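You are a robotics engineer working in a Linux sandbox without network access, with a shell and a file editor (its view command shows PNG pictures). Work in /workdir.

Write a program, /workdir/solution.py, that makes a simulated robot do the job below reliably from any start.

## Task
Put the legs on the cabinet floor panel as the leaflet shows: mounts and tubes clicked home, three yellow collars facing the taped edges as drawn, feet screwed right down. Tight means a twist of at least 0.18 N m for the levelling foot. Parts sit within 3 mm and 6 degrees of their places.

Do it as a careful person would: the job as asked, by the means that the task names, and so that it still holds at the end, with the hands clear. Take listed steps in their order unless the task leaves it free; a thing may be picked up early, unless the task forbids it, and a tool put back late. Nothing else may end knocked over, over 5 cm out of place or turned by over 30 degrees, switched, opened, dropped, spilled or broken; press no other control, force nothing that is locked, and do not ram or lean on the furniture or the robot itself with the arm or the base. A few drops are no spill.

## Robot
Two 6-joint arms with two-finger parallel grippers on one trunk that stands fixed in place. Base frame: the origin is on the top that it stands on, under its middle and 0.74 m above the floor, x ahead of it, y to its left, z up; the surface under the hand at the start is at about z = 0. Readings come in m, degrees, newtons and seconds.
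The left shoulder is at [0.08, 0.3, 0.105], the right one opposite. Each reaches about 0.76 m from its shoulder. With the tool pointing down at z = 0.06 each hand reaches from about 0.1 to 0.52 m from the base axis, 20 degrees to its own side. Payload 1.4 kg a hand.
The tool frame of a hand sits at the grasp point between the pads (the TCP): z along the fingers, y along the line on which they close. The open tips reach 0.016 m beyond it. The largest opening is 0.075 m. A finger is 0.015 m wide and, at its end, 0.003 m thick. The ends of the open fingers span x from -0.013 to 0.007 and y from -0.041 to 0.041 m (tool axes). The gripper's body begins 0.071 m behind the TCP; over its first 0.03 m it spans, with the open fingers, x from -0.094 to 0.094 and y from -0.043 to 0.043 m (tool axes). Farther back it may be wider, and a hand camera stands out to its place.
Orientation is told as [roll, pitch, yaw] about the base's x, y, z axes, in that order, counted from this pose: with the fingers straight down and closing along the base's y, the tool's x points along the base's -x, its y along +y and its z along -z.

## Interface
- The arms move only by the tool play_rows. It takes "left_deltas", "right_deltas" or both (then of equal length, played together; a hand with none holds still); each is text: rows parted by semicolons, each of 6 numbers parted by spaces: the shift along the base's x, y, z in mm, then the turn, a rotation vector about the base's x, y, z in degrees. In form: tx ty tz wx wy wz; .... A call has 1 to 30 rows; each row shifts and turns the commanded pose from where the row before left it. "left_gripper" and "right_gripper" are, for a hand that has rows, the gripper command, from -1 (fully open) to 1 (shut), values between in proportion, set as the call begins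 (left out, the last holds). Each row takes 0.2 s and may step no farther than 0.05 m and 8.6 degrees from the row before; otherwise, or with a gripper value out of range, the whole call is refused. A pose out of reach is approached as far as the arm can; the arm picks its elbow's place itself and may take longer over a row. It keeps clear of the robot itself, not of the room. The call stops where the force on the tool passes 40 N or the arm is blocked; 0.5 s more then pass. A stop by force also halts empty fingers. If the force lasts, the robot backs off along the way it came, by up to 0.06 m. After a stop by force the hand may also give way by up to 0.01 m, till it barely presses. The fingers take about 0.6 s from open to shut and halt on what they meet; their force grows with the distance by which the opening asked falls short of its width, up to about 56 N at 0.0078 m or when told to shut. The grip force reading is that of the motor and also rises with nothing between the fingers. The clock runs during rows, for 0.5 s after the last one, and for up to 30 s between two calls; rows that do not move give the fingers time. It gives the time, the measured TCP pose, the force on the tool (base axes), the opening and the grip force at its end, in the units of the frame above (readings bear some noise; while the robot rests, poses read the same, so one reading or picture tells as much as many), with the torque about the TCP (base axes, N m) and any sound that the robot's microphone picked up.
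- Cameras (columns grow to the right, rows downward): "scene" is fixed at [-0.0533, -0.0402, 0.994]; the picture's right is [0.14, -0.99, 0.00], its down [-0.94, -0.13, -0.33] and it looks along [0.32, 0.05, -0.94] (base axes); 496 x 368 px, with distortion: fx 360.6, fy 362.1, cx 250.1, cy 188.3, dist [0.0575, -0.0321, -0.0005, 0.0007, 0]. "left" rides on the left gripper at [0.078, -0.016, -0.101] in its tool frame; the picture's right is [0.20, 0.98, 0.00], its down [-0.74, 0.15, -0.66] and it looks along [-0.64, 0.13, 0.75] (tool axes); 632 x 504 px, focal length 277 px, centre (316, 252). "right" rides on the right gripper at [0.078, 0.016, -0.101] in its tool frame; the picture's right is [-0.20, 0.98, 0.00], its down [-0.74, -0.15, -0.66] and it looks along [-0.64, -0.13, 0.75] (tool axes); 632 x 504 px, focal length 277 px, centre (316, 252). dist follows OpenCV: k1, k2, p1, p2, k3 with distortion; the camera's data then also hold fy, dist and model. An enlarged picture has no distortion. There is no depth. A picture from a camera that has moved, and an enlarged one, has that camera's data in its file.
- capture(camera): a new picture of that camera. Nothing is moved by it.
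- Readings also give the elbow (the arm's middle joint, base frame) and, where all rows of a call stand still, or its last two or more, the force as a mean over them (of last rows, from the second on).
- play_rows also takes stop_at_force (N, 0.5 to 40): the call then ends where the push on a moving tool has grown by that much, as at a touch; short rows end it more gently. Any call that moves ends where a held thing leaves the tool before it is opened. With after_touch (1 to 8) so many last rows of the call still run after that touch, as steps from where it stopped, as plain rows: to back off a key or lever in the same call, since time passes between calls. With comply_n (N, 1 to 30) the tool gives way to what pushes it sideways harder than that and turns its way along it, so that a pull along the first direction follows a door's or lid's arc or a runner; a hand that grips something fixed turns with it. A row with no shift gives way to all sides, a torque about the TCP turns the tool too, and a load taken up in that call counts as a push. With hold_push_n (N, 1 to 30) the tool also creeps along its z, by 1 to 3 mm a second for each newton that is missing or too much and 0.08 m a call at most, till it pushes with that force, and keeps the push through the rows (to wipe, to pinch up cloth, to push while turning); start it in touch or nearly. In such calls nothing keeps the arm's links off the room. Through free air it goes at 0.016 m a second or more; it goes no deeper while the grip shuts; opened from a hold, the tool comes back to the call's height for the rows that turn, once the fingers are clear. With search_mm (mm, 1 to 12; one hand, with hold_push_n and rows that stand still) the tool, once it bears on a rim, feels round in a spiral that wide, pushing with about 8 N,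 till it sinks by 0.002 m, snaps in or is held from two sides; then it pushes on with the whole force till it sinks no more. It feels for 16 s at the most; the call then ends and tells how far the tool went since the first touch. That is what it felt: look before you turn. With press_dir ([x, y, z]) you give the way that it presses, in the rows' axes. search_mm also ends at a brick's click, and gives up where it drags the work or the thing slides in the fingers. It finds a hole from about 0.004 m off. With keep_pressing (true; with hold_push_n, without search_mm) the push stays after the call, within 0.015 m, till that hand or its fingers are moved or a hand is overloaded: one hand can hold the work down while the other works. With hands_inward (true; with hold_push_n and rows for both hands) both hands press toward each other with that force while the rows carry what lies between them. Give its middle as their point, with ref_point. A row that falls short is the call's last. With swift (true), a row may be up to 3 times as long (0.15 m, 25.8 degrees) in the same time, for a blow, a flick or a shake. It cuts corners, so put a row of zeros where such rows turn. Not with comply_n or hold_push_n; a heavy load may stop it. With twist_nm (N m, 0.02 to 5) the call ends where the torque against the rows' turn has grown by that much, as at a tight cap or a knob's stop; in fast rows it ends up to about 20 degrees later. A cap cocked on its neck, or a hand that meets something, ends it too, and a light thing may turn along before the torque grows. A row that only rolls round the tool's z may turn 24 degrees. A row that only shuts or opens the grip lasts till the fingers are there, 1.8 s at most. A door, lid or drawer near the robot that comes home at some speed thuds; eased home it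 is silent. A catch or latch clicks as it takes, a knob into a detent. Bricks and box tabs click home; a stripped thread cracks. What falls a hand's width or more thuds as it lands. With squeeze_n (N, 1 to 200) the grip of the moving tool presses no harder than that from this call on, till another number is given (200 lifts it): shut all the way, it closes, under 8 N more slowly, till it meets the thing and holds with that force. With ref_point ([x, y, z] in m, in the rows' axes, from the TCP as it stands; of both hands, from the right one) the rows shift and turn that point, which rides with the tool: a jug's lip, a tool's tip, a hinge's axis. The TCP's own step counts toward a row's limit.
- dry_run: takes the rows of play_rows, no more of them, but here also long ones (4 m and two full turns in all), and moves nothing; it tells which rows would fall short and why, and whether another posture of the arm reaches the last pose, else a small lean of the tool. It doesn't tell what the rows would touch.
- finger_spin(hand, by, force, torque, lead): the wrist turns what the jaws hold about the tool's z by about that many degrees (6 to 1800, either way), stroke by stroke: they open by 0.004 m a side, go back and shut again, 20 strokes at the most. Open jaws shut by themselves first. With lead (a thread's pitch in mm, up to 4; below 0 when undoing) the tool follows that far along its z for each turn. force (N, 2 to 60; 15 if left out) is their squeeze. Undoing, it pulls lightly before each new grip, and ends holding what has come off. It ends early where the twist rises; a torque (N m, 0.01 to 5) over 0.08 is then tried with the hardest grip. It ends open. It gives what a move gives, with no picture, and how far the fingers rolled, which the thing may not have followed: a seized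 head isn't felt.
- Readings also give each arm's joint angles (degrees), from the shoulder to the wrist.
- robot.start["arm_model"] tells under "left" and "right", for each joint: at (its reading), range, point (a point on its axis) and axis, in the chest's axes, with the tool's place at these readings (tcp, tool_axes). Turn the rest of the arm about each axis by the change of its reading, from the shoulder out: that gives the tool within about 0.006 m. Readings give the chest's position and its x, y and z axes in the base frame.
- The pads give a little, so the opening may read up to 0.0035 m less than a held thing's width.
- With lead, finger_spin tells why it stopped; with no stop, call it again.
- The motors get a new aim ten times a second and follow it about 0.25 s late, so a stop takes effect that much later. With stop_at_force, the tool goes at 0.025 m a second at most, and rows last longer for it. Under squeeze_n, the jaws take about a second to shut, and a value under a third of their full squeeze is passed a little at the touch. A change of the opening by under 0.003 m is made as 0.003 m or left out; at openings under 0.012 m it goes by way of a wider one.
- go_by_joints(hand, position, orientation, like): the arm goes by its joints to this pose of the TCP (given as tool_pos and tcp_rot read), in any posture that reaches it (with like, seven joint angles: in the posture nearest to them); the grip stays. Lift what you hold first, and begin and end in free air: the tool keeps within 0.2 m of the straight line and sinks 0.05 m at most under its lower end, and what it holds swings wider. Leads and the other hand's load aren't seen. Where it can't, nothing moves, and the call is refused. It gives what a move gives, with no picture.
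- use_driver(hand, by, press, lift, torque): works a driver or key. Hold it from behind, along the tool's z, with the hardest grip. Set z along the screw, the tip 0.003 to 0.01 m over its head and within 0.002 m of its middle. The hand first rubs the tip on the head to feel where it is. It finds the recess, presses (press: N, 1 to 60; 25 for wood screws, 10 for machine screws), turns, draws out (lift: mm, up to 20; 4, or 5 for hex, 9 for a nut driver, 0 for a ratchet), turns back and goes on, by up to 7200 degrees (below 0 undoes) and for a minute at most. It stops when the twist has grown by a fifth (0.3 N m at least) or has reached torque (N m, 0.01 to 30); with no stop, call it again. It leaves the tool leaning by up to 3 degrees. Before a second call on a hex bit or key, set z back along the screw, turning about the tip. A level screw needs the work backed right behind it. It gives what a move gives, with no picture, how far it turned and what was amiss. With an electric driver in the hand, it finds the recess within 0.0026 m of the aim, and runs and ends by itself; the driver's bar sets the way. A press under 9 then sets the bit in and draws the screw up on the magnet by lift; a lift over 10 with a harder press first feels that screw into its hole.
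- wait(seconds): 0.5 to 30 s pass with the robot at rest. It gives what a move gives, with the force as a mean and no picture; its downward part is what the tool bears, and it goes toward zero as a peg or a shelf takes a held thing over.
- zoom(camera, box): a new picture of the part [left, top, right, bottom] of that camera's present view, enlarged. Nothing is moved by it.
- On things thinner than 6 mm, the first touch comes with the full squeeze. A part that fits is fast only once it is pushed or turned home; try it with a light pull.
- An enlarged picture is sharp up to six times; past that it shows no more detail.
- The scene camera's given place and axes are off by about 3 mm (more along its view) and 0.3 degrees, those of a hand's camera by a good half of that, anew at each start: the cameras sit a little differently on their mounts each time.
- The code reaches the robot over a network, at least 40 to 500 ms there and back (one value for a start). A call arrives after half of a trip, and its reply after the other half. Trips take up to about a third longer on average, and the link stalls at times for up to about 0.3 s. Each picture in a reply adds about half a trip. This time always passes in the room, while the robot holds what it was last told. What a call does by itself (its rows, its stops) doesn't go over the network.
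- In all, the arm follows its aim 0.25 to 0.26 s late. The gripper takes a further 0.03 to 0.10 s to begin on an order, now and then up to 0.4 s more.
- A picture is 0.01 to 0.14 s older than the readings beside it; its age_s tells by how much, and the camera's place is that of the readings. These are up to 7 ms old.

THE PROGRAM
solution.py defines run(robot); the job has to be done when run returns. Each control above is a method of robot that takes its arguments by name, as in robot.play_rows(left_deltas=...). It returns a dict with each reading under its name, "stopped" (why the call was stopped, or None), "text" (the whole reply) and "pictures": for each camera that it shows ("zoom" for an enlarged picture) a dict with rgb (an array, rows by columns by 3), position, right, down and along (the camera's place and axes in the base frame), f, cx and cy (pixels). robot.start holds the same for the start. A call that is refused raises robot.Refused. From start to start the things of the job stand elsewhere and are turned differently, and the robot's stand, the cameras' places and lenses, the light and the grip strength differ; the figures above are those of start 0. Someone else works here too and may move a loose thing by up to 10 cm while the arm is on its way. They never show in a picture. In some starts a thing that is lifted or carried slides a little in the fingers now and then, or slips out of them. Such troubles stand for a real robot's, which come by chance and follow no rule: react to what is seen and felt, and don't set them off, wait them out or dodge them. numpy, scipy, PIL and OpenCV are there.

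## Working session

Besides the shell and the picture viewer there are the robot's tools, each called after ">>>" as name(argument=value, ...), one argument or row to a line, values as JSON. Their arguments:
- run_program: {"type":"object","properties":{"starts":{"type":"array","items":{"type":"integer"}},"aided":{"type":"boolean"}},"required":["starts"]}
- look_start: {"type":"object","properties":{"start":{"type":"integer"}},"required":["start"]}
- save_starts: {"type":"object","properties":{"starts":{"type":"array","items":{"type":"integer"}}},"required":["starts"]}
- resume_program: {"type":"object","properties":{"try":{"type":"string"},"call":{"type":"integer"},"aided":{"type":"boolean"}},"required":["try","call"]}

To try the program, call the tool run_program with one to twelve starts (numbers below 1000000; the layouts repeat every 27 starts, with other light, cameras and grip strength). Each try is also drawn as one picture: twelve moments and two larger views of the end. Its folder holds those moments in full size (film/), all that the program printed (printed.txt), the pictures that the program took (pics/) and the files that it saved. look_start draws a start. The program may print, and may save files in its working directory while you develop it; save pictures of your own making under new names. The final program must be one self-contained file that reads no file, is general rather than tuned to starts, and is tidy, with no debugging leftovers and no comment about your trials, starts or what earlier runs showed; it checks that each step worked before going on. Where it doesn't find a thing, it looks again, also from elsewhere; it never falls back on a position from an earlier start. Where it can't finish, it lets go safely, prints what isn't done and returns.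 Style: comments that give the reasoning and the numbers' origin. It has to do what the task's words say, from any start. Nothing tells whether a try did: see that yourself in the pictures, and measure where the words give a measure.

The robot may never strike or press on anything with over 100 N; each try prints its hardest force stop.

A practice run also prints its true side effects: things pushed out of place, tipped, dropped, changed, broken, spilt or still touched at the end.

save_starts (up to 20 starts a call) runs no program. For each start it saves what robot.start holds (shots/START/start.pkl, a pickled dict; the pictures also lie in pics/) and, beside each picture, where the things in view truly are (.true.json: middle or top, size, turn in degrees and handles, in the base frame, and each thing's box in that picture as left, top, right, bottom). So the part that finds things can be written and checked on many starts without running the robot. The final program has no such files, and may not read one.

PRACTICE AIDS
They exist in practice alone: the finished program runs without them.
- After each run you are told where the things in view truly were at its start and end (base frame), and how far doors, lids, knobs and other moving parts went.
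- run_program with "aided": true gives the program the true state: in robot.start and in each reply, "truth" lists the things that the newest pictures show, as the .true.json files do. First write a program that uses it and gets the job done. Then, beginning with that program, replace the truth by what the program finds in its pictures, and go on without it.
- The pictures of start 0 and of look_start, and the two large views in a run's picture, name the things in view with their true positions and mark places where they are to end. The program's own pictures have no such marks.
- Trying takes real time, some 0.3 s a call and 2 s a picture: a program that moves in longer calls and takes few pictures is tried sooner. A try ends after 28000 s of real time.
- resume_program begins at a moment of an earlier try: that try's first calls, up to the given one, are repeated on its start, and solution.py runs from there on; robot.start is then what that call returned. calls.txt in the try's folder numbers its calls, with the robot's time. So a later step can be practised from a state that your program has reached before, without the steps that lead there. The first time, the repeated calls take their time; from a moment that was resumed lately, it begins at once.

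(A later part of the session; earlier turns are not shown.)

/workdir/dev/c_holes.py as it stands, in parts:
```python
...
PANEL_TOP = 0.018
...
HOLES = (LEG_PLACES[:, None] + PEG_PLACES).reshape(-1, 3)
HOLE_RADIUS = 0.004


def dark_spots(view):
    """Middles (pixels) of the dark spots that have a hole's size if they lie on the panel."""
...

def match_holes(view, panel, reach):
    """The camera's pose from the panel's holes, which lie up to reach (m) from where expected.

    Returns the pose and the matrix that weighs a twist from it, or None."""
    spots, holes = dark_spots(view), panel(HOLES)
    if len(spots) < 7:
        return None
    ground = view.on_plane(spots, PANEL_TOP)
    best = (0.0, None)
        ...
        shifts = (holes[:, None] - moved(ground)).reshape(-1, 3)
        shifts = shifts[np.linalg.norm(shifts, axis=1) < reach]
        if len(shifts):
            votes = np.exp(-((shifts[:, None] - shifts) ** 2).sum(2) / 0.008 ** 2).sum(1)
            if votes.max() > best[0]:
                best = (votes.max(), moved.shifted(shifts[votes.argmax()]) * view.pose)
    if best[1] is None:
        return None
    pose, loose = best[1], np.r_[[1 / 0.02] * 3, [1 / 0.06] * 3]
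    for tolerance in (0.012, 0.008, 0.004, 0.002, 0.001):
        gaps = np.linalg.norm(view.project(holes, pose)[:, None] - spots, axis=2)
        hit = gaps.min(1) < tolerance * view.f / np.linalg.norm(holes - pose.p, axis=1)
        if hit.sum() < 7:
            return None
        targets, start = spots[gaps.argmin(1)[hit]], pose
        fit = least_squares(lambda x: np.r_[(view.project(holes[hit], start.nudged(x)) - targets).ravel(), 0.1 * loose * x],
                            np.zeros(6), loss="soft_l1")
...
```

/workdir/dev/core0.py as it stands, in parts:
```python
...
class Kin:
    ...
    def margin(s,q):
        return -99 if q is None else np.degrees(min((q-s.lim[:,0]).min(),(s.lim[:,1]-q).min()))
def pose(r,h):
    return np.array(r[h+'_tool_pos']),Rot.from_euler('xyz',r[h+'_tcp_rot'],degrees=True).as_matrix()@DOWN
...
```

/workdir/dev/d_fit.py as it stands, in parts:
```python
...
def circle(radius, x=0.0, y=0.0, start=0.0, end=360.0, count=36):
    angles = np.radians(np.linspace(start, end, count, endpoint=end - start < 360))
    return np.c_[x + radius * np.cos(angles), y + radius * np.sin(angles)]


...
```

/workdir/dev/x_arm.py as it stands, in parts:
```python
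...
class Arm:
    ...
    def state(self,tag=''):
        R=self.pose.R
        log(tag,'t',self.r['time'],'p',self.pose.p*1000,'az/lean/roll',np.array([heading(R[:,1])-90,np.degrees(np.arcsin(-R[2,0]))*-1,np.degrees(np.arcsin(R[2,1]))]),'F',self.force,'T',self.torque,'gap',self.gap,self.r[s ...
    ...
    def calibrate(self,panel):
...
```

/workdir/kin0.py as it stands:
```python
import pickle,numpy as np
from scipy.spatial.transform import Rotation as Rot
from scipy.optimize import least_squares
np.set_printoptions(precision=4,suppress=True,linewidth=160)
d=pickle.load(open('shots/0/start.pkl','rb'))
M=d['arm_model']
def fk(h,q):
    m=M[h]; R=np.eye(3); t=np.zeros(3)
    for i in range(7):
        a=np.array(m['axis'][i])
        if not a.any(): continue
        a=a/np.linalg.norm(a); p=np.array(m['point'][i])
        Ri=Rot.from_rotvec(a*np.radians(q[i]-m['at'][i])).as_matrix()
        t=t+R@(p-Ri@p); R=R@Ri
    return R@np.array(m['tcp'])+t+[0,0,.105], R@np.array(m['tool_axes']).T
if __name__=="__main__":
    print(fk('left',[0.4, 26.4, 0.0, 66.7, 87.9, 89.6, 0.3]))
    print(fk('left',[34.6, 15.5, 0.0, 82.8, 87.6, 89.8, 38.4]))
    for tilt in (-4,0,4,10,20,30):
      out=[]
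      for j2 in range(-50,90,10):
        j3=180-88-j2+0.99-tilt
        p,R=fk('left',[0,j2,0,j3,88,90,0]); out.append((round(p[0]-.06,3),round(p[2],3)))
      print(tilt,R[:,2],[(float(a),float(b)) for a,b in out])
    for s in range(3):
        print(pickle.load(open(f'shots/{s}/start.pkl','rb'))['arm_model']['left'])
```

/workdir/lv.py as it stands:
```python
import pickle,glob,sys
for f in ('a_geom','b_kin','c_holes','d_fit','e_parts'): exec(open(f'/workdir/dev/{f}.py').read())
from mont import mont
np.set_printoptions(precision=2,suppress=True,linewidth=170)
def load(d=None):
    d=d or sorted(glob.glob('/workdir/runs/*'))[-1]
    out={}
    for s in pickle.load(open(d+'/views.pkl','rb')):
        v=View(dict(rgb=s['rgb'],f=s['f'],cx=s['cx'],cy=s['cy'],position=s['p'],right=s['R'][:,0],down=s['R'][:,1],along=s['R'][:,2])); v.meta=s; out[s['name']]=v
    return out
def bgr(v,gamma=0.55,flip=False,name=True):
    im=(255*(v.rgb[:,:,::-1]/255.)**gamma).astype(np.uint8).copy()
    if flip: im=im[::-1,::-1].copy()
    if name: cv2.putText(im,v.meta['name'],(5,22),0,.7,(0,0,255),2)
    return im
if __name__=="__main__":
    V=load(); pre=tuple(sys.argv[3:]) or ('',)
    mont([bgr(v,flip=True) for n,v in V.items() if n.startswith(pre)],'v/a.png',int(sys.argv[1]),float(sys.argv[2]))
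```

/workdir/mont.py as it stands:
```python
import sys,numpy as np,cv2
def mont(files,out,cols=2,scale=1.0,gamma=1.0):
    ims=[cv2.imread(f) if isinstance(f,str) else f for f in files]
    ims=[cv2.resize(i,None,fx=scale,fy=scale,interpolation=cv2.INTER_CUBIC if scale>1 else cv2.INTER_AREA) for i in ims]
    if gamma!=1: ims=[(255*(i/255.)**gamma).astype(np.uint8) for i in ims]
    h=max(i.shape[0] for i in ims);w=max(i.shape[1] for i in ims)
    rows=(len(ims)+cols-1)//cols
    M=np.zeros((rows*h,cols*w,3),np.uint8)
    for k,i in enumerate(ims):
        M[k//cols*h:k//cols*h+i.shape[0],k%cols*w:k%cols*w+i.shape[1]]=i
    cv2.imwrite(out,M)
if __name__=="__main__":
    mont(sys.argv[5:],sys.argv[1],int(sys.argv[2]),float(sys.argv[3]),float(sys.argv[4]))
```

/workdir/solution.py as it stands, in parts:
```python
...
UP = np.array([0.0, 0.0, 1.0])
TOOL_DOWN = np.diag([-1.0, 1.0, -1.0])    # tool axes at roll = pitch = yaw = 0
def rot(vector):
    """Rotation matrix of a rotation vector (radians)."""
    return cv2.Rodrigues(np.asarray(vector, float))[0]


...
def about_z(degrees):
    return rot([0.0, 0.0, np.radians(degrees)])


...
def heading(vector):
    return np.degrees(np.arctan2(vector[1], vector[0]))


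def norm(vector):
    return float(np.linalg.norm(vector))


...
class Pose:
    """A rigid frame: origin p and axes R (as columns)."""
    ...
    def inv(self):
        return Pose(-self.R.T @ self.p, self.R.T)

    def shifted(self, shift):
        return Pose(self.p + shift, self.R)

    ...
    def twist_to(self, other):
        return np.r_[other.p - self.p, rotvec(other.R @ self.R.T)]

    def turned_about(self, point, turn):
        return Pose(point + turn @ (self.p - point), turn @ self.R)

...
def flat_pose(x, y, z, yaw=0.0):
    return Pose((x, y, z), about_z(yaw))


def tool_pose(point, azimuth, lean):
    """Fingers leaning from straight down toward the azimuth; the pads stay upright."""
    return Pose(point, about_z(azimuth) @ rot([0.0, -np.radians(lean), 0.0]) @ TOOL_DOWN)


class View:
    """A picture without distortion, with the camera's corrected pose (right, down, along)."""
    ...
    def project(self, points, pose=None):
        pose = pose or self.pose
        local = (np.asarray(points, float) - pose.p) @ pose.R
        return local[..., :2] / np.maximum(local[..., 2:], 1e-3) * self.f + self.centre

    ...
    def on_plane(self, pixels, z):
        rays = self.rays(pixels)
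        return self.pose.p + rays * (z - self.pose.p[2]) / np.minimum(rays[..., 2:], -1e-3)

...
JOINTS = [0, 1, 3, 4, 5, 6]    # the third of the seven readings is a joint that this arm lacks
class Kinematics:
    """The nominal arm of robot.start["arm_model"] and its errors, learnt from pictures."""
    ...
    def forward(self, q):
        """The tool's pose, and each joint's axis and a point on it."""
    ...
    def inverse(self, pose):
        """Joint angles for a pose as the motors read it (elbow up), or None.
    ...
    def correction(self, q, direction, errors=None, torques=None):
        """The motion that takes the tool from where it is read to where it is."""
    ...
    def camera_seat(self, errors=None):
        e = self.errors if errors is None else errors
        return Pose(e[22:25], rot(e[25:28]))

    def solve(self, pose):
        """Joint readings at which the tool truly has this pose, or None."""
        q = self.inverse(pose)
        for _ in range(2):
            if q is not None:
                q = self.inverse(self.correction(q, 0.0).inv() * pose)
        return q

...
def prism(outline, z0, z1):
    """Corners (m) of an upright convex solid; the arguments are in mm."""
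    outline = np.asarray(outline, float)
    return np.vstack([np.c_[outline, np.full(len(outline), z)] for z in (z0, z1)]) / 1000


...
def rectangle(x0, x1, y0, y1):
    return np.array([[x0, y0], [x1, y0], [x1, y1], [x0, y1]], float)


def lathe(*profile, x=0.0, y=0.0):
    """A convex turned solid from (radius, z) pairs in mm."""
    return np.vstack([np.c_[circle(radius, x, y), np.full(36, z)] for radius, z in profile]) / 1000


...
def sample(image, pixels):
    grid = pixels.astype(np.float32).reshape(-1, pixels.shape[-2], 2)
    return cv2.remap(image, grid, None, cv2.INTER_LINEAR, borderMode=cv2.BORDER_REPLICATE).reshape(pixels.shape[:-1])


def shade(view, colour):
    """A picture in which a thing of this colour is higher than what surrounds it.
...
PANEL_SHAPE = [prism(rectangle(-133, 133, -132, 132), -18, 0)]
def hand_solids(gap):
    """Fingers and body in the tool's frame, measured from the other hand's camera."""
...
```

View /workdir/v/a.png

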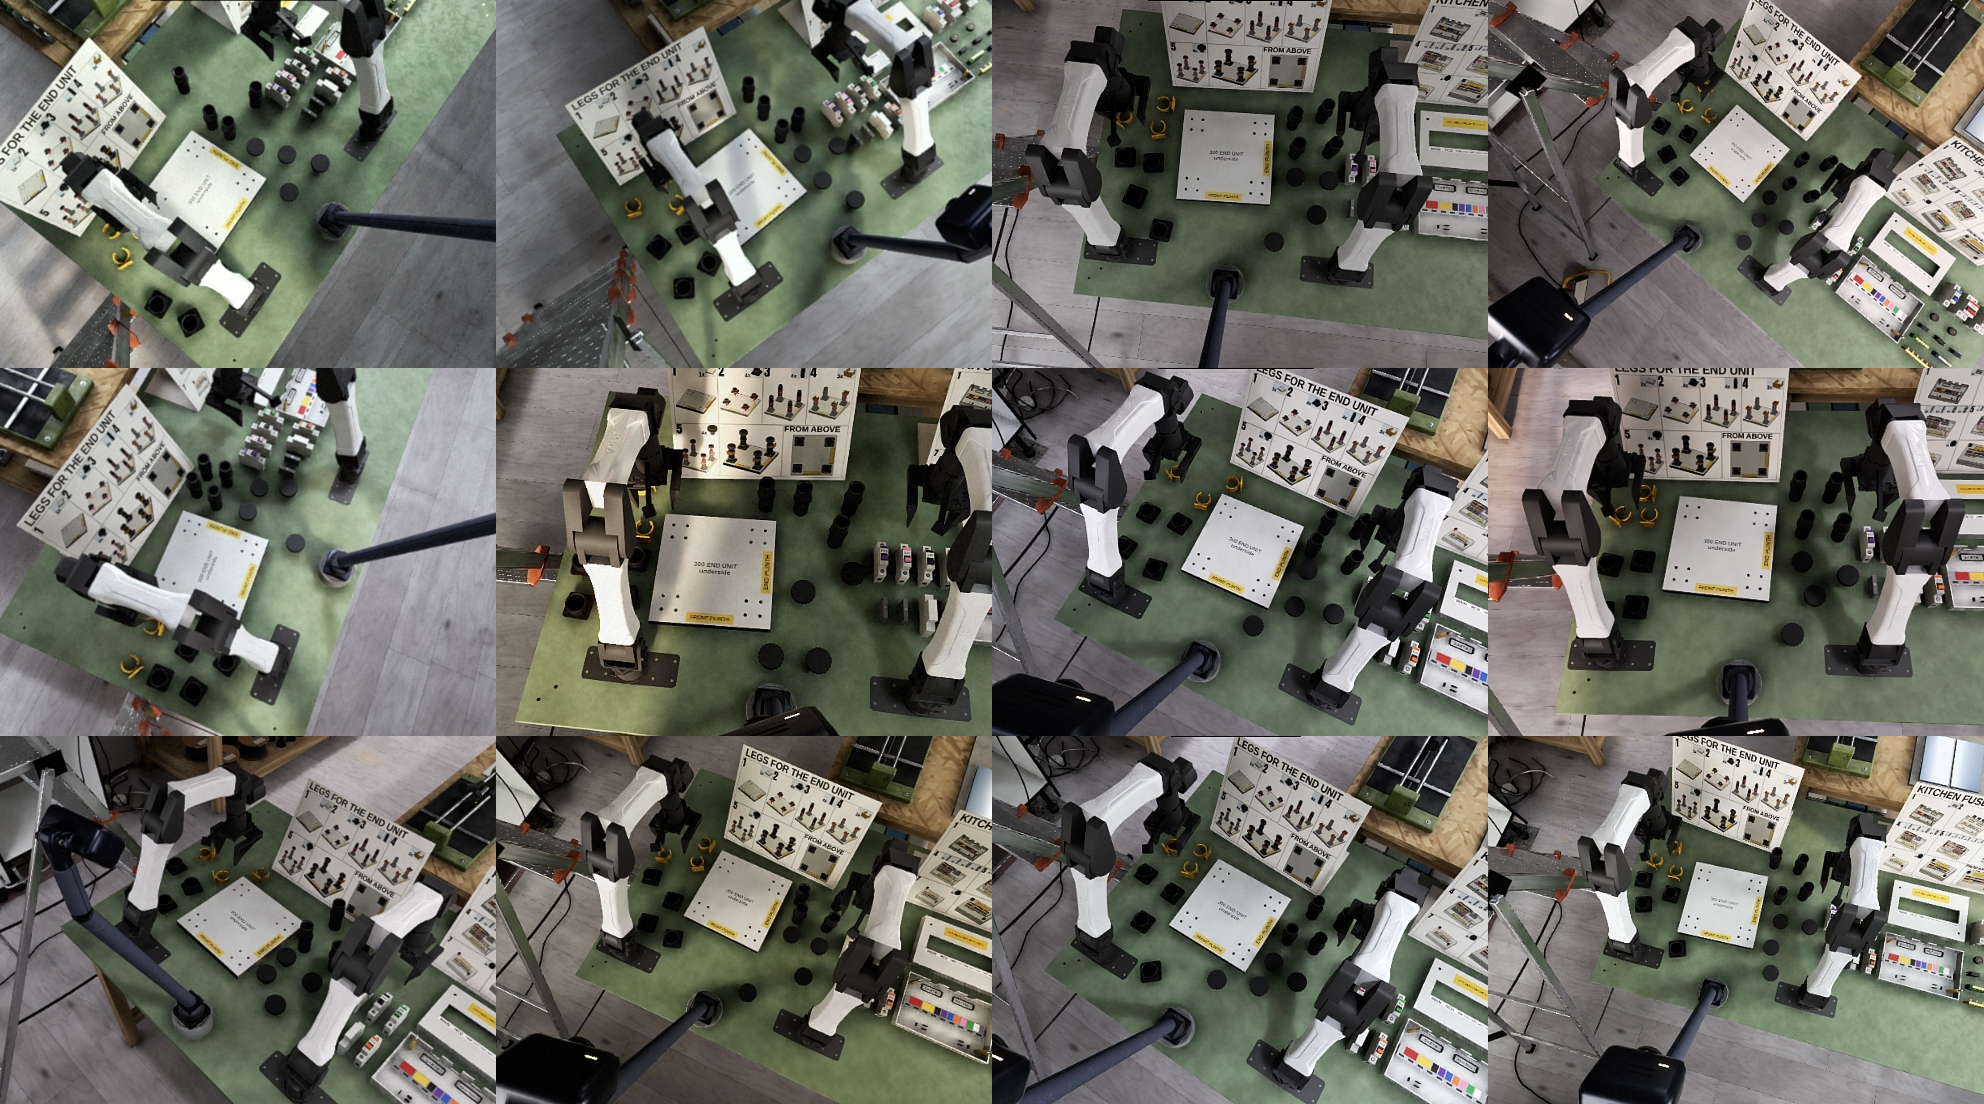

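```bash
cd /workdir && mkdir -p old && mv t?.py t1?.py kin0.py dev/e?.py dev/cal.py dev/core0.py old/ && cp dev/x_arm.py old/ && python3 - <<'EOF'
s=open('dev/c_holes.py').read()
a=s.index('def match_holes'); b=s.index('    pose, loose = best[1]')
s=s[:a]+'''def vote_for_panel(view, panel, reach, turns):
    """The panel's pose that puts most holes on dark spots, up to reach (m) from the given one."""
    ground, best = view.on_plane(dark_spots(view), PANEL_TOP), (4.0, None)
    # Each pairing of a spot with a hole proposes a shift; the right one suits many other pairs.
    for turn in turns:
        turned = panel.turned_about(panel.p, about_z(turn))
        shifts = (ground[:, None] - turned(HOLES)).reshape(-1, 3)
        shifts = shifts[np.linalg.norm(shifts, axis=1) < reach]
        if len(shifts):
            votes = np.exp(-((shifts[:, None] - shifts) ** 2).sum(2) / 0.007 ** 2).sum(1)
            if votes.max() > best[0]:
                best = (votes.max(), turned.shifted(shifts[votes.argmax()]))
    return best[1]


def match_holes(view, panel, reach):
    """The camera's pose from the panel's holes, which lie up to reach (m) from where expected.

    Returns the pose and the matrix that weighs a twist from it, or None."""
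    spots, holes = dark_spots(view), panel(HOLES)
    seen = vote_for_panel(view, panel, reach, range(-6, 7, 2))
    if seen is None:
        return None
'''+s[b:].replace("pose, loose = best[1], np.r_[[1 / 0.02] * 3, [1 / 0.06] * 3]","pose, loose = panel * seen.inv() * view.pose, np.r_[[1 / 0.02] * 3, [1 / 0.06] * 3]")
s+='''

def panel_in(view, guess):
    """The panel's pose anywhere within 0.25 m of the guess; the yellow tapes tell its sides."""
    panel = vote_for_panel(view, guess, 0.25, range(-90, 90, 2))
    if panel is None:
        return None
    # The holes look the same after half a turn, and nearly so after a quarter.
    turned = [panel.turned_about(panel.p, about_z(turn)) for turn in (0, 90, 180, 270)]
    yellow = [sample(shade(view, "yellow"), view.project(pose(TAPES))[None]).mean() for pose in turned]
    return turned[int(np.argmax(yellow))]
'''
s=s.replace('HOLE_RADIUS = 0.004\n','''HOLE_RADIUS = 0.004
TAPES = np.array([point for along in np.linspace(-0.04, 0.04, 17) for point in ([-0.115, along, 0], [along, -0.115, 0])])
''')
open('dev/c_holes.py','w').write(s)
EOF
cat > dev/f_arm.py <<'EOF'


STILL = np.zeros(6)
FULL_GAP = 0.075
# Joint stiffness (N m a radian), measured by pressing the shut fingers on the panel.
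STIFFNESS = np.array([80.0, 80.0, 80.0, 10.0, 10.0, 10.0])


def enlarged(robot, camera, whole, points, least):
    """An enlarged picture round these points; whole is a plain view with the camera's present pose."""
    pixels = whole.project(points)
    low, high = np.clip(pixels.min(0), 0, whole.size), np.clip(pixels.max(0), 0, whole.size)
    half = whole.size / 2 * np.clip(((high - low) / whole.size).max(), least, 1.0)
    middle = np.clip((low + high) / 2, half, whole.size - half)
    box = [int(round(edge)) for edge in np.r_[middle - half, middle + half]]
    return robot.zoom(camera=camera, box=box)["pictures"]["zoom"]


class Arm:
    """One arm. Its pose is the true one as far as known: the reading with the learnt errors."""

    def __init__(self, robot, side, sounds):
        self.robot, self.side, self.sounds = robot, side, sounds
        self.outward = 1 if side == "left" else -1
        self.kin = Kinematics(robot.start["arm_model"][side], np.array(robot.start["chest position"]))
        self.q = np.radians(robot.start[side + "_joint angles"])[JOINTS]
        self.direction = np.zeros(6)    # the side of its backlash that each joint lies on
        self.held = None                # the part in the fingers, and its pose in the tool's frame
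        self.note(robot.start)
        self.lens = View(robot.start["pictures"][side])
        self.lens_place = self.read.inv() * self.lens.given

    def note(self, reply):
        self.reply = reply
        q = np.radians(reply[self.side + "_joint angles"])[JOINTS]
        self.direction = np.clip(self.direction + (q - self.q) / np.radians(0.15), -1, 1)
        self.q = q
        turn = Rotation.from_euler("xyz", reply[self.side + "_tcp_rot"], degrees=True).as_matrix()
        self.read = Pose(reply[self.side + "_tool_pos"], turn @ TOOL_DOWN)
        self.fix = self.kin.correction(q, self.direction)
        self.pose = self.fix * self.read
        self.force = np.array(reply[self.side + "_contact_force"])
        self.torque = np.array(reply[self.side + "_ft_torque"])
        self.gap = reply[self.side + "_finger_gap"]
        self.stopped = reply.get("stopped")

    def play(self, twists, gap=None, **options):
        """Play twists (m, radians) as rows, cut to the allowed length; False if it was stopped."""
        rows = []
        for twist in twists:
            pieces = int(max(norm(twist[:3]) / 0.045, norm(twist[3:]) / 0.14)) + 1
            rows += [" ".join(f"{value:.3f}" for value in np.r_[1000 * twist[:3], np.degrees(twist[3:])] / pieces)] * pieces
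        if gap is not None:
            options[self.side + "_gripper"] = float(np.clip(1 - 2 * gap / FULL_GAP, -1, 1))
        for first in range(0, len(rows), 30):
            reply = self.robot.play_rows(**{self.side + "_deltas": ";".join(rows[first:first + 30])}, **options)
            self.sounds += [sound for sound in ("snap", "pop") if sound in str(reply.get("heard", ""))]
            self.note(reply)
            if self.stopped:
                return False
        return True

    def twists_through(self, postures):
        poses = [self.kin.forward(q)[0] for q in postures]
        return [a.twist_to(b) for a, b in zip(poses, poses[1:])]

    def follow(self, postures, **options):
        """Go through joint postures. Rows are relative, so the arm's present sag is carried along."""
        return self.play(self.twists_through([self.kin.inverse(self.read)] + list(postures)) + [STILL], **options)

    def line(self, pose, step=0.012, **options):
        """Go straight to a pose; False if it is out of reach or the arm was stopped."""
        twist = self.pose.twist_to(pose)
        count = int(max(norm(twist[:3]) / step, norm(twist[3:]) / 0.08)) + 1
        # The reading's error changes along the way, but over a short line it changes evenly.
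        end = self.kin.solve(pose)
        if self.kin.margin(end) < -1:
            return False
        whole = self.read.twist_to(self.kin.correction(end, self.direction).inv() * pose)
        return self.play([whole / count] * count + [STILL], **options)

    def settle(self, pose, tolerance=0.001, tries=4):
        """Friction leaves each move about 1 mm off, so correct until it happens to be close."""
        for attempt in range(tries + 1):
            miss = self.pose.twist_to(pose)
            if norm(miss[:3]) < tolerance and norm(miss[3:]) < 8 * tolerance:
                return True
            if attempt == tries or abs(self.force[2]) > 6 or not self.line(pose):
                return False

    def shift(self, height, rows=1, **options):
        return self.play([np.r_[height / rows * UP, 0, 0, 0]] * rows + [STILL], **options)

    def azimuth(self, point):
        return heading(np.asarray(point) - self.kin.base)

    def within_reach(self, pose, margin=4.0):
        """The posture for a pose, with as little extra lean away from the shoulder as it takes."""
        across = about_z(self.azimuth(pose.p))[:, 1]
        for extra in range(0, 61, 3):
            leaning = pose.turned_about(pose.p, rot(-across * np.radians(extra)))
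            if self.kin.margin(self.kin.inverse(leaning)) > margin - 6:
                q = self.kin.solve(leaning)
                if self.kin.margin(q) > margin:
                    return q
        return None

    def between(self, start, end):
        """Postures from start to end, evenly by the joints, in steps of 5 degrees or 25 mm."""
        distance = norm(self.kin.forward(start)[0].p - self.kin.forward(end)[0].p)
        count = int(max(np.degrees(np.abs(end - start).max()) / 5, distance / 0.025)) + 1
        return [start + (end - start) * (i + 1) / count for i in range(count)]

    def look(self, points=None):
        """A picture from the hand's camera, enlarged round the points if any are given."""
        def correct(pose):
            return self.fix * pose * self.kin.camera_seat()

        if points is None:
            return View(self.robot.capture(camera=self.side)["pictures"][self.side], correct)
        self.lens.pose = correct(self.read * self.lens_place)
        return View(enlarged(self.robot, self.side, self.lens, points, 0.3), correct)

    def hand(self):
        return [self.pose(solid) for solid in hand_solids(self.gap + 0.001)]

    def links(self):
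        """Rough solids round the whole arm, which is 0.1 m thick at most, to mask it in pictures."""
        at = self.fix(self.kin.forward(self.q)[2])
        joints = [self.kin.base * [1, 1, 0], at[1], at[2], at[3], at[4], self.pose([-0.04, 0, -0.11]),
                  self.pose(self.lens_place.p)]
        ball = np.vstack([lathe((30, -50), (55, -20), (55, 20), (30, 50))[::4]])
        return [np.vstack([a + ball, b + ball]) for a, b in zip(joints, joints[1:])] + self.hand()
EOF
cat > dev/x_dev.py <<'EOF'


import pickle,time
LOG=open('log.txt','w')
np.set_printoptions(precision=2,suppress=True,linewidth=200)
def log(*a): print(*a,file=LOG,flush=True)
SAVED=[]
def save(name,view,**k):
    SAVED.append(dict(name=name,jpg=cv2.imencode('.png',view.rgb)[1],f=view.f,cx=view.centre[0],cy=view.centre[1],p=view.pose.p,R=view.pose.R,gp=view.given.p,gR=view.given.R,**k))
def dump(): pickle.dump(SAVED,open('views.pkl','wb'))
EOF
cat > dev/e10.py <<'EOF'
def run(robot):
  try:
    arms=[Arm(robot,s,[]) for s in ('left','right')]
    def go(a,P):
        q=a.within_reach(P)
        if q is None: log('no reach',P.p); return False
        ok=a.follow(a.between(a.q,q))
        for k in a.reply:
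            if 'out of reach' in k: log(a.side,P.p,k,a.reply[k][:120])
        return ok
    def park(a): go(a,tool_pose(a.kin.base*[1,1,0]+about_z(45*a.outward)@[.21,0,.25],45*a.outward,25))
    for a in arms:
        a.line(tool_pose(a.pose.p+[-.03,0,.06],0,15)); park(a)
    whole=View(robot.start['pictures']['scene'])
    def scene(name,x0,x1,y0,y1):
        v=View(enlarged(robot,'scene',whole,prism(rectangle(x0,x1,y0,y1),0,50),.17)); save(name,v,block=arms[0].links()+arms[1].links()); return v
    v=scene('scene_panel',110,530,-130,320)
    panel=panel_in(v,flat_pose(.32,.09,PANEL_TOP))
    T=[t for t in robot.start['truth'] if 'panel' in t['name']][0]; log('panel',panel.p*1000,panel.yaw,T['centre'],T['yaw']+90)
    v=View(enlarged(robot,'scene',whole,panel(PANEL_SHAPE[0]),.17)); save('scene_close',v,block=arms[0].links()+arms[1].links())
    panel=vote_for_panel(v,panel,.02,np.arange(-3,3.1,.5)); m=match_holes(v,panel,.02); log('panel',panel.p*1000,panel.yaw,m and v.pose.twist_to(m[0])*1000)
    scene('scene_l',50,620,50,550); scene('scene_r',50,680,-380,120)
    for a in arms:
        az0=a.azimuth(panel.p); u=about_z(az0); shots=[]; views=[]
        extra=max(0,norm((panel.p-a.kin.base)[:2])-.42)*.6
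        for k,(back,side,z,daz,lean) in enumerate([(.06,0,.2,0,16),(.08,.06,.17,-35,10),(.02,.09,.19,-55,25),(.0,0,.22,0,25),(.03,-.09,.19,55,25),(.08,-.06,.17,35,10),(.12,0,.15,0,0),(.05,0,.15,0,30)]):
            p=panel.p+u@[-back-extra,side,0]; p[2]=z
            if not go(a,tool_pose(p,az0+daz,lean)): continue
            v=a.look(); m=match_holes(v,panel,0.06); views.append((f'cal{a.side[0]}{k}',v,a.q,a.direction,a.read,a.gap,arms[a.side=='left'].links(),m))
            if m: shots.append((a.q,a.direction,v.given,*m))
            if len(shots)==1 and m: a.kin.calibrate(shots); a.note(a.reply)
            if k==3: scene('scene_'+a.side,*((50,620,50,550) if a.side=='left' else (50,680,-380,120)))
        log('cal',a.side,a.kin.calibrate(shots)); a.note(a.reply)
        for k,(az,r,z,daz,lean) in enumerate([(-60,.28,.17,0,0),(-30,.25,.17,75,0),(-10,.24,.17,0,0),(0,.38,.19,0,15),(25,.25,.17,0,0),(20,.25,.17,-90,0)]):
            az*=a.outward; daz*=a.outward
            if not go(a,tool_pose(a.kin.base*[1,1,0]+about_z(az)@[r,0,z],az+daz,lean)): continue
            views.append((f'fan{a.side[0]}{k}',a.look(),a.q,a.direction,a.read,a.gap,arms[a.side=='left'].links(),None))
        for name,v,q,d,read,gap,other,m in views:
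            fix=a.kin.correction(q,d); v.pose=fix*v.given*a.kin.camera_seat(); save(name,v,block=other+[(fix*read)(s) for s in hand_solids(gap+.001)],seen=m and (m[0].p,m[0].R))
        park(a)
    r=robot.wait(seconds=.5)
    pickle.dump(dict(truth=robot.start['truth'],truth2=r.get('truth'),panel=(panel.p,panel.R),model=robot.start['arm_model'],err=[a.kin.errors for a in arms]),open('state.pkl','wb'))
  finally: dump()
EOF
cat > bx.sh <<'EOF'
cat dev/[a-j]_*.py dev/x_dev.py "$@" > solution.py
EOF
sh bx.sh dev/e10.py
sed -i "s#^for f in (.*#for f in sorted(glob.glob('/workdir/dev/[a-j]_*.py')): exec(open(f).read())#; s#rgb=s\['rgb'\]#rgb=s['rgb'] if 'rgb' in s else cv2.imdecode(s['jpg'],1)#" lv.py; python3 -c "import lv"
```

```text
(no output)
```

>>> run_program(
  starts=[1,7],
  aided=true,
)

```text
start 1: the program ran to its end; ended at 124 s after 69 calls; force stops 0; side effects: none; picture: runs/016_start1/film.png
truly, at the start (base frame, m): cabinet floor panel middle [0.345, 0.148, 0.009], turned -87.0 degrees; plinth collar middle [0.406, 0.336, 0.012], turned -71.0 degrees; plinth collar middle [0.404, 0.423, 0.012], turned -111.0 degrees; plinth collar middle [0.478, 0.378, 0.012], turned -4.0 degrees; leg mount middle [0.157, 0.302, 0.018], turned -100.0 degrees; leg tube middle [0.388, -0.037, 0.052], turned -99.0 degrees; levelling foot middle [0.144, 0.007, 0.021], turned -105.0 degrees; leg mount middle [0.151, 0.44, 0.018], turned -114.0 degrees; leg tube middle [0.389, -0.166, 0.052], turned -85.0 degrees; levelling foot middle [0.123, -0.114, 0.021], turned -95.0 degrees; leg mount middle [0.271, 0.346, 0.018], turned -59.0 degrees; leg tube middle [0.451, -0.032, 0.052], turned -96.0 degrees; levelling foot middle [0.299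, -0.044, 0.021], turned -104.0 degrees; leg mount middle [0.248, 0.456, 0.018], turned -83.0 degrees; leg tube middle [0.591, -0.072, 0.052], turned -56.0 degrees; levelling foot middle [0.213, -0.079, 0.021], turned -60.0 degrees
truly, at the end (base frame, m): cabinet floor panel middle [0.345, 0.148, 0.009], turned -87.0 degrees; plinth collar middle [0.406, 0.336, 0.012], turned -71.0 degrees; plinth collar middle [0.404, 0.423, 0.012], turned -111.0 degrees; plinth collar middle [0.478, 0.378, 0.012], turned -4.0 degrees; leg mount middle [0.157, 0.302, 0.018], turned -100.0 degrees; leg tube middle [0.388, -0.037, 0.052], turned -99.0 degrees; levelling foot middle [0.144, 0.007, 0.021], turned -105.0 degrees; leg tube middle [0.389, -0.166, 0.052], turned -85.0 degrees; levelling foot middle [0.123, -0.114, 0.021], turned -95.0 degrees; leg mount middle [0.271, 0.346, 0.018], turned -59.0 degrees; leg tube middle [0.451, -0.032, 0.052], turned -96.0 degrees; levelling foot middle [0.299, -0.044, 0.021], turned -104.0 degrees; leg mount middle [0.248, 0.456, 0.018], turned -83.0 degrees; leg tube middle [0.591, -0.072, 0.052], turned -56.0 degrees; levelling foot middle [0.213, -0.079, 0.021], turned -60.0 degrees; orange washer breaker middle [0.23, -0.363, 0.037], turned -90.0 degrees

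start 7: the program ran to its end; ended at 108 s after 69 calls; force stops 0; side effects: none; picture: runs/016_start7/film.png
truly, at the start (base frame, m): cabinet floor panel middle [0.292, 0.152, 0.009], turned -88.0 degrees; plinth collar middle [0.374, 0.333, 0.012], turned -89.0 degrees; plinth collar middle [0.458, 0.426, 0.012], turned -86.0 degrees; plinth collar middle [0.499, 0.355, 0.012], turned 23.0 degrees; leg mount middle [0.202, 0.34, 0.018], turned -72.0 degrees; leg tube middle [0.476, 0.053, 0.052], turned -86.0 degrees; levelling foot middle [0.104, 0.009, 0.021], turned -88.0 degrees; leg mount middle [0.177, 0.439, 0.018], turned -94.0 degrees; leg tube middle [0.396, -0.117, 0.052], turned -86.0 degrees; levelling foot middle [0.106, -0.088, 0.021], turned -67.0 degrees; leg mount middle [0.3, 0.335, 0.018], turned -95.0 degrees; leg tube middle [0.474, -0.032, 0.052], turned -71.0 degrees; levelling foot middle [0.252, -0.048, 0.021], turned -98.0 degrees; leg mount middle [0.277, 0.449, 0.018], turned -87.0 degrees; leg tube middle [0.485, -0.147, 0.052], turned -101.0 degrees; levelling foot middle [0.307, -0.155, 0.021], turned -95.0 degrees
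truly, at the end (base frame, m): cabinet floor panel middle [0.292, 0.152, 0.009], turned -88.0 degrees; plinth collar middle [0.374, 0.333, 0.012], turned -89.0 degrees; plinth collar middle [0.458, 0.426, 0.012], turned -86.0 degrees; plinth collar middle [0.499, 0.355, 0.012], turned 23.0 degrees; leg mount middle [0.202, 0.34, 0.018], turned -72.0 degrees; leg tube middle [0.476, 0.053, 0.052], turned -86.0 degrees; levelling foot middle [0.104, 0.009, 0.021], turned -88.0 degrees; leg mount middle [0.177, 0.439, 0.018], turned -94.0 degrees; leg tube middle [0.396, -0.117, 0.052], turned -86.0 degrees; levelling foot middle [0.106, -0.088, 0.021], turned -67.0 degrees; leg mount middle [0.3, 0.335, 0.018], turned -95.0 degrees; leg tube middle [0.474, -0.032, 0.052], turned -71.0 degrees; levelling foot middle [0.252, -0.048, 0.021], turned -98.0 degrees; leg mount middle [0.277, 0.449, 0.018], turned -87.0 degrees; leg tube middle [0.485, -0.147, 0.052], turned -101.0 degrees; levelling foot middle [0.307, -0.155, 0.021], turned -95.0 degrees
```

```bash
cd /workdir && cat runs/016*/log.txt; python3 lv.py 6 0.5
```

```text
panel [346.21 153.32  18.  ] 2.0 [0.345, 0.148, 0.009] 3.0
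panel [346.3  154.26  18.  ] 2.5 [-0.62  0.85  2.02  0.3  -0.17 -3.53]
cal left [0.45 0.33 0.48 0.25 0.45 0.68 0.72]
cal right [0.86 0.84 1.26 0.75 1.61 1.41 0.69 0.61]
panel [292.88 151.64  18.  ] 2.0 [0.292, 0.152, 0.009] 2.0
panel [292.25 151.31  18.  ] 2.0 [-0.77 -2.74  2.57  1.53  0.3   2.09]
cal left [0.64 0.28 0.27 0.5  0.81 0.92 0.81]
cal right [2.81 0.95 2.94 1.65]
```

View /workdir/v/a.png

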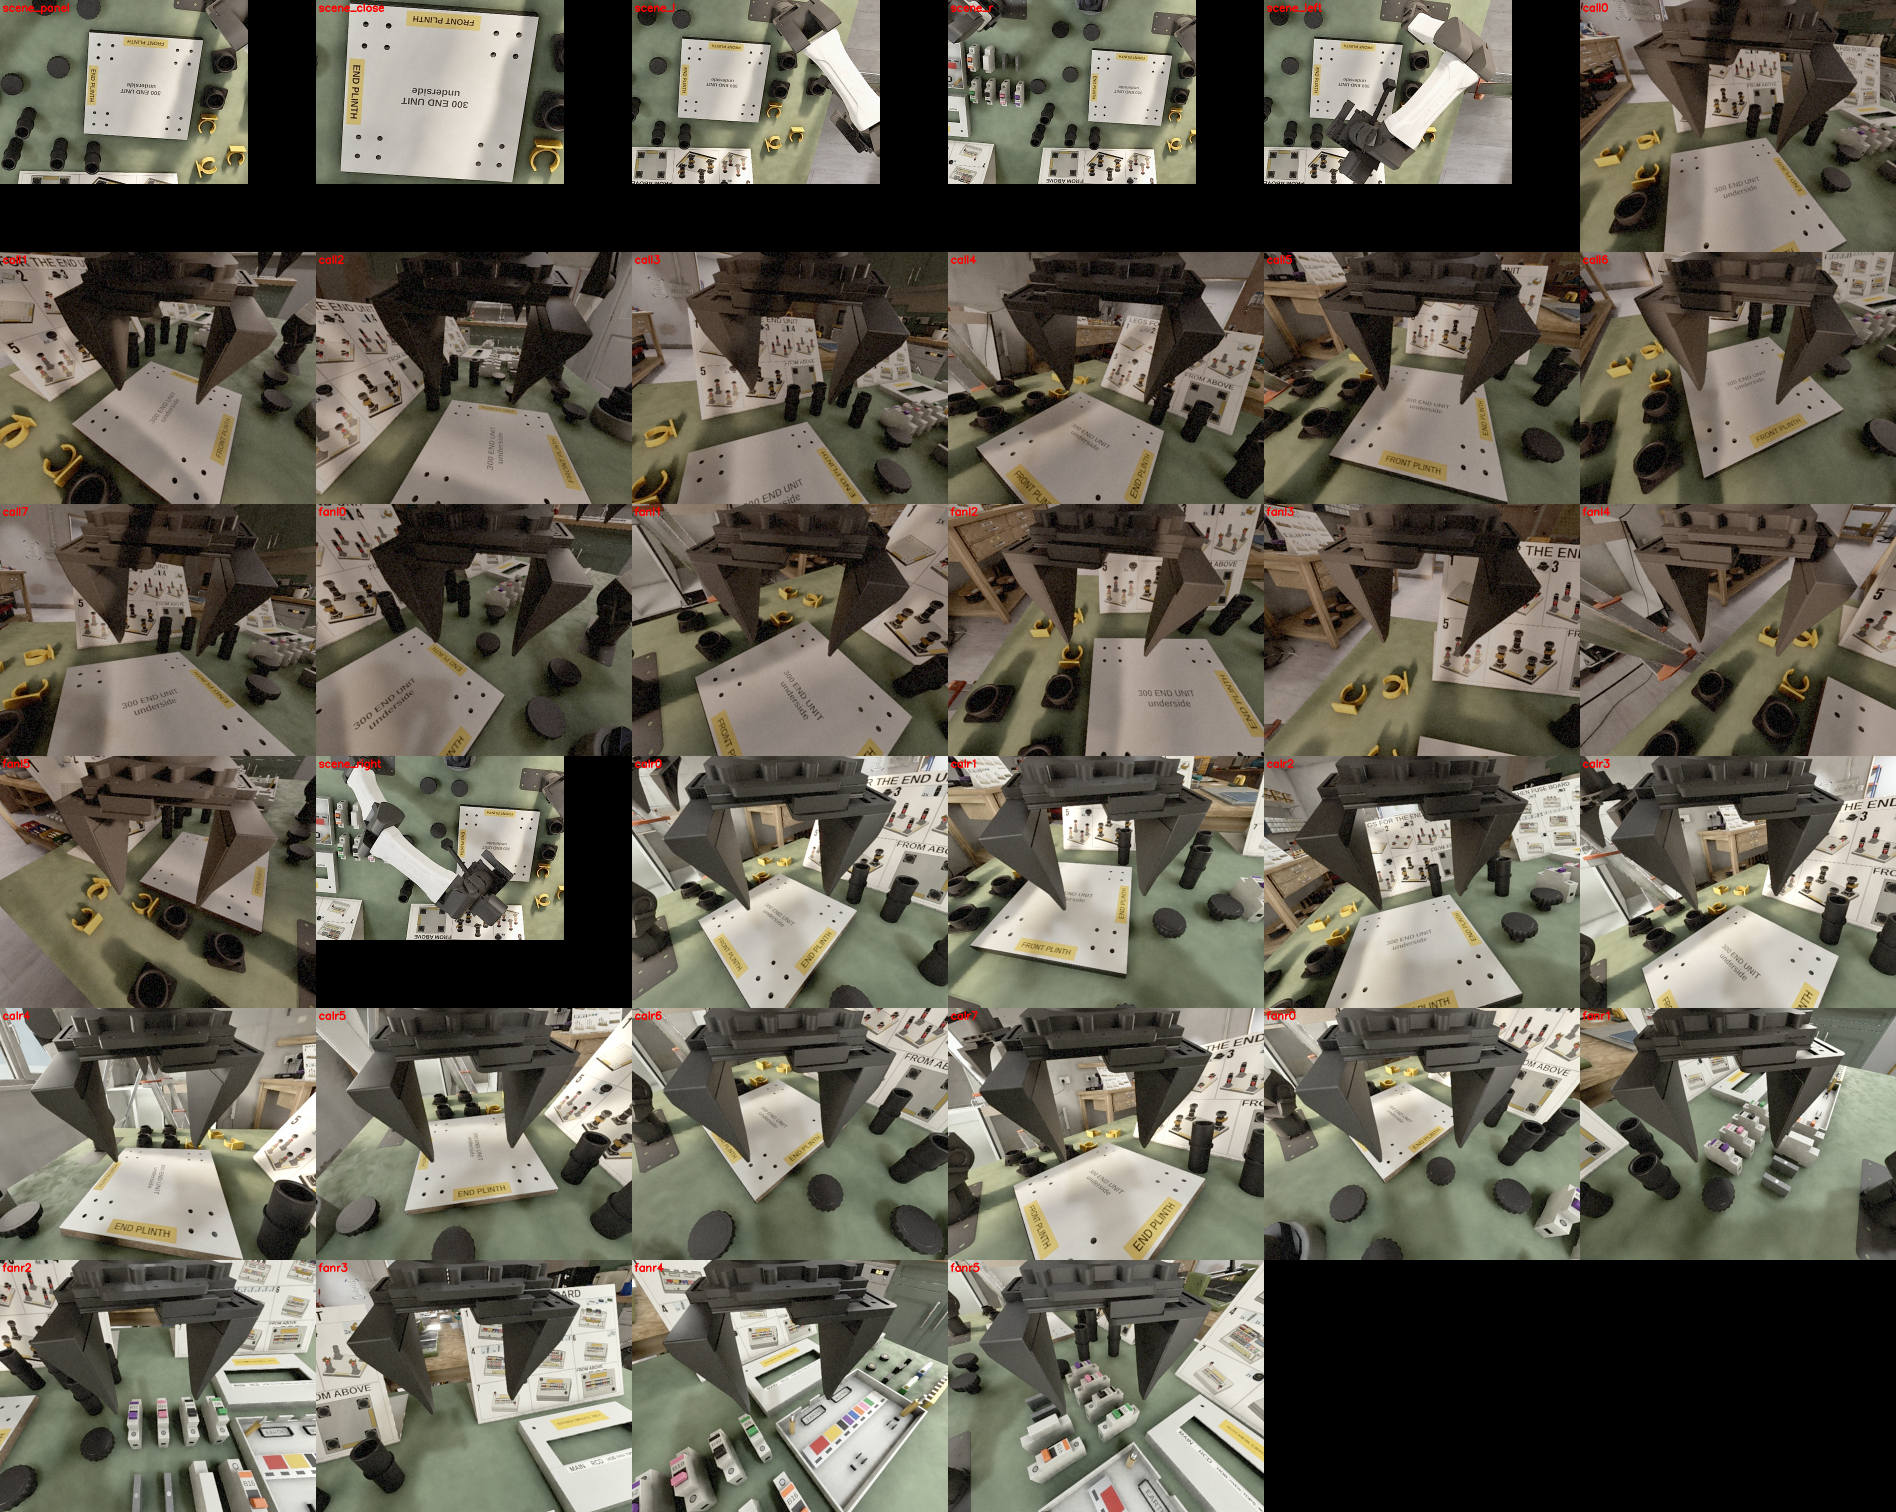

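```bash
cd /workdir && cat > t.py <<'EOF'
from lv import *
for d in ('runs/016_start1','runs/016_start7'):
    V=load(d); S=pickle.load(open(d+'/state.pkl','rb')); panel=Pose(*S['panel']); ims=[]
    print(np.degrees(S['err'][1][:16]),S['err'][1][16:19]*1000,np.degrees(S['err'][1][19:22]),S['err'][1][22:25]*1000,np.degrees(S['err'][1][25:]))
    for n,v in V.items():
        if n.startswith('calr'):
            sp=dark_spots(v); m=match_holes(v,panel,.06); im=bgr(v,1,name=False)
            for u in sp: cv2.circle(im,(int(u[0]*8),int(u[1]*8)),50,(0,255,0),1,16,3)
            for u in v.project(panel(HOLES)): cv2.circle(im,(int(u[0]*8),int(u[1]*8)),8,(0,0,255),-1,16,3)
            ims.append(im[:260][::-1,::-1])
            if m:
                g=np.linalg.norm(v.project(panel(HOLES),m[0])[:,None]-sp,axis=2).min(1)
                print(n,v.pose.twist_to(m[0])*([1000]*3+[57]*3),(g<1).sum(),g[g<1].mean().round(2))
            else: print(n,None)
mont(ims,'v/a.png',2,1.3)
EOF
python3 t.py
```

```text
[-0.11  0.55  0.24  1.4  -0.65  2.68  0.05  0.09  0.24  0.28 -0.13 -0.01 -0.01 -0.   -0.06 -0.04] [ 4.27 -0.12  0.53] [-0.21 -1.01 -0.04] [ 0.17 -0.76 -1.85] [0.05 0.02 0.02]
calr0 [-0.75  0.14 -0.01 -0.02 -0.    0.07] 13 0.12
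calr1 [ 0.04  0.5  -0.6   0.01 -0.06 -0.04] 12 0.15
calr2 [-0.31  0.38 -0.99  0.11 -0.04  0.08] 13 0.14
calr3 [ 0.79 -0.86  0.39  0.1   0.14  0.12] 12 0.11
calr4 [ 1.62 -0.38  0.36  0.03  0.13 -0.  ] 12 0.13
calr5 [ 1.41 -0.5   1.06 -0.06  0.15 -0.02] 10 0.09
calr6 [ 0.06  0.31 -0.36  0.   -0.05 -0.14] 7 0.13
calr7 [-0.4  -0.   -0.37 -0.05 -0.02 -0.01] 11 0.08
[-0.52  0.6   0.52  3.26 -0.51  3.88  0.05  0.1   0.24  0.28 -0.13 -0.01 -0.01  0.   -0.06 -0.04] [10.35 -2.94 -0.76] [-0.1  -0.7  -0.19] [-0.33 -0.1   0.11] [0.01 0.01 0.03]
calr0 [-0.48 -1.28 -0.76  0.17 -0.21  0.01] 16 0.11
calr1 [ 0.72 -3.74 -2.75  0.26 -0.41 -0.04] 12 0.14
calr2 [-0.05 -4.97 -1.99  0.48 -0.32  0.14] 14 0.13
calr3 [-0.81 -0.63 -0.1   0.13 -0.01  0.04] 12 0.1
calr4 [ 0.06  1.26  1.85 -0.21  0.3   0.11] 16 0.16
calr5 [-0.75 -0.13  0.29 -0.05 -0.07 -0.16] 14 0.16
calr6 [ 0.26 -1.06 -2.15  0.17 -0.61 -0.09] 9 0.16
calr7 [ 0.73 -0.41 -0.75  0.24  0.06  0.2 ] 12 0.16
```

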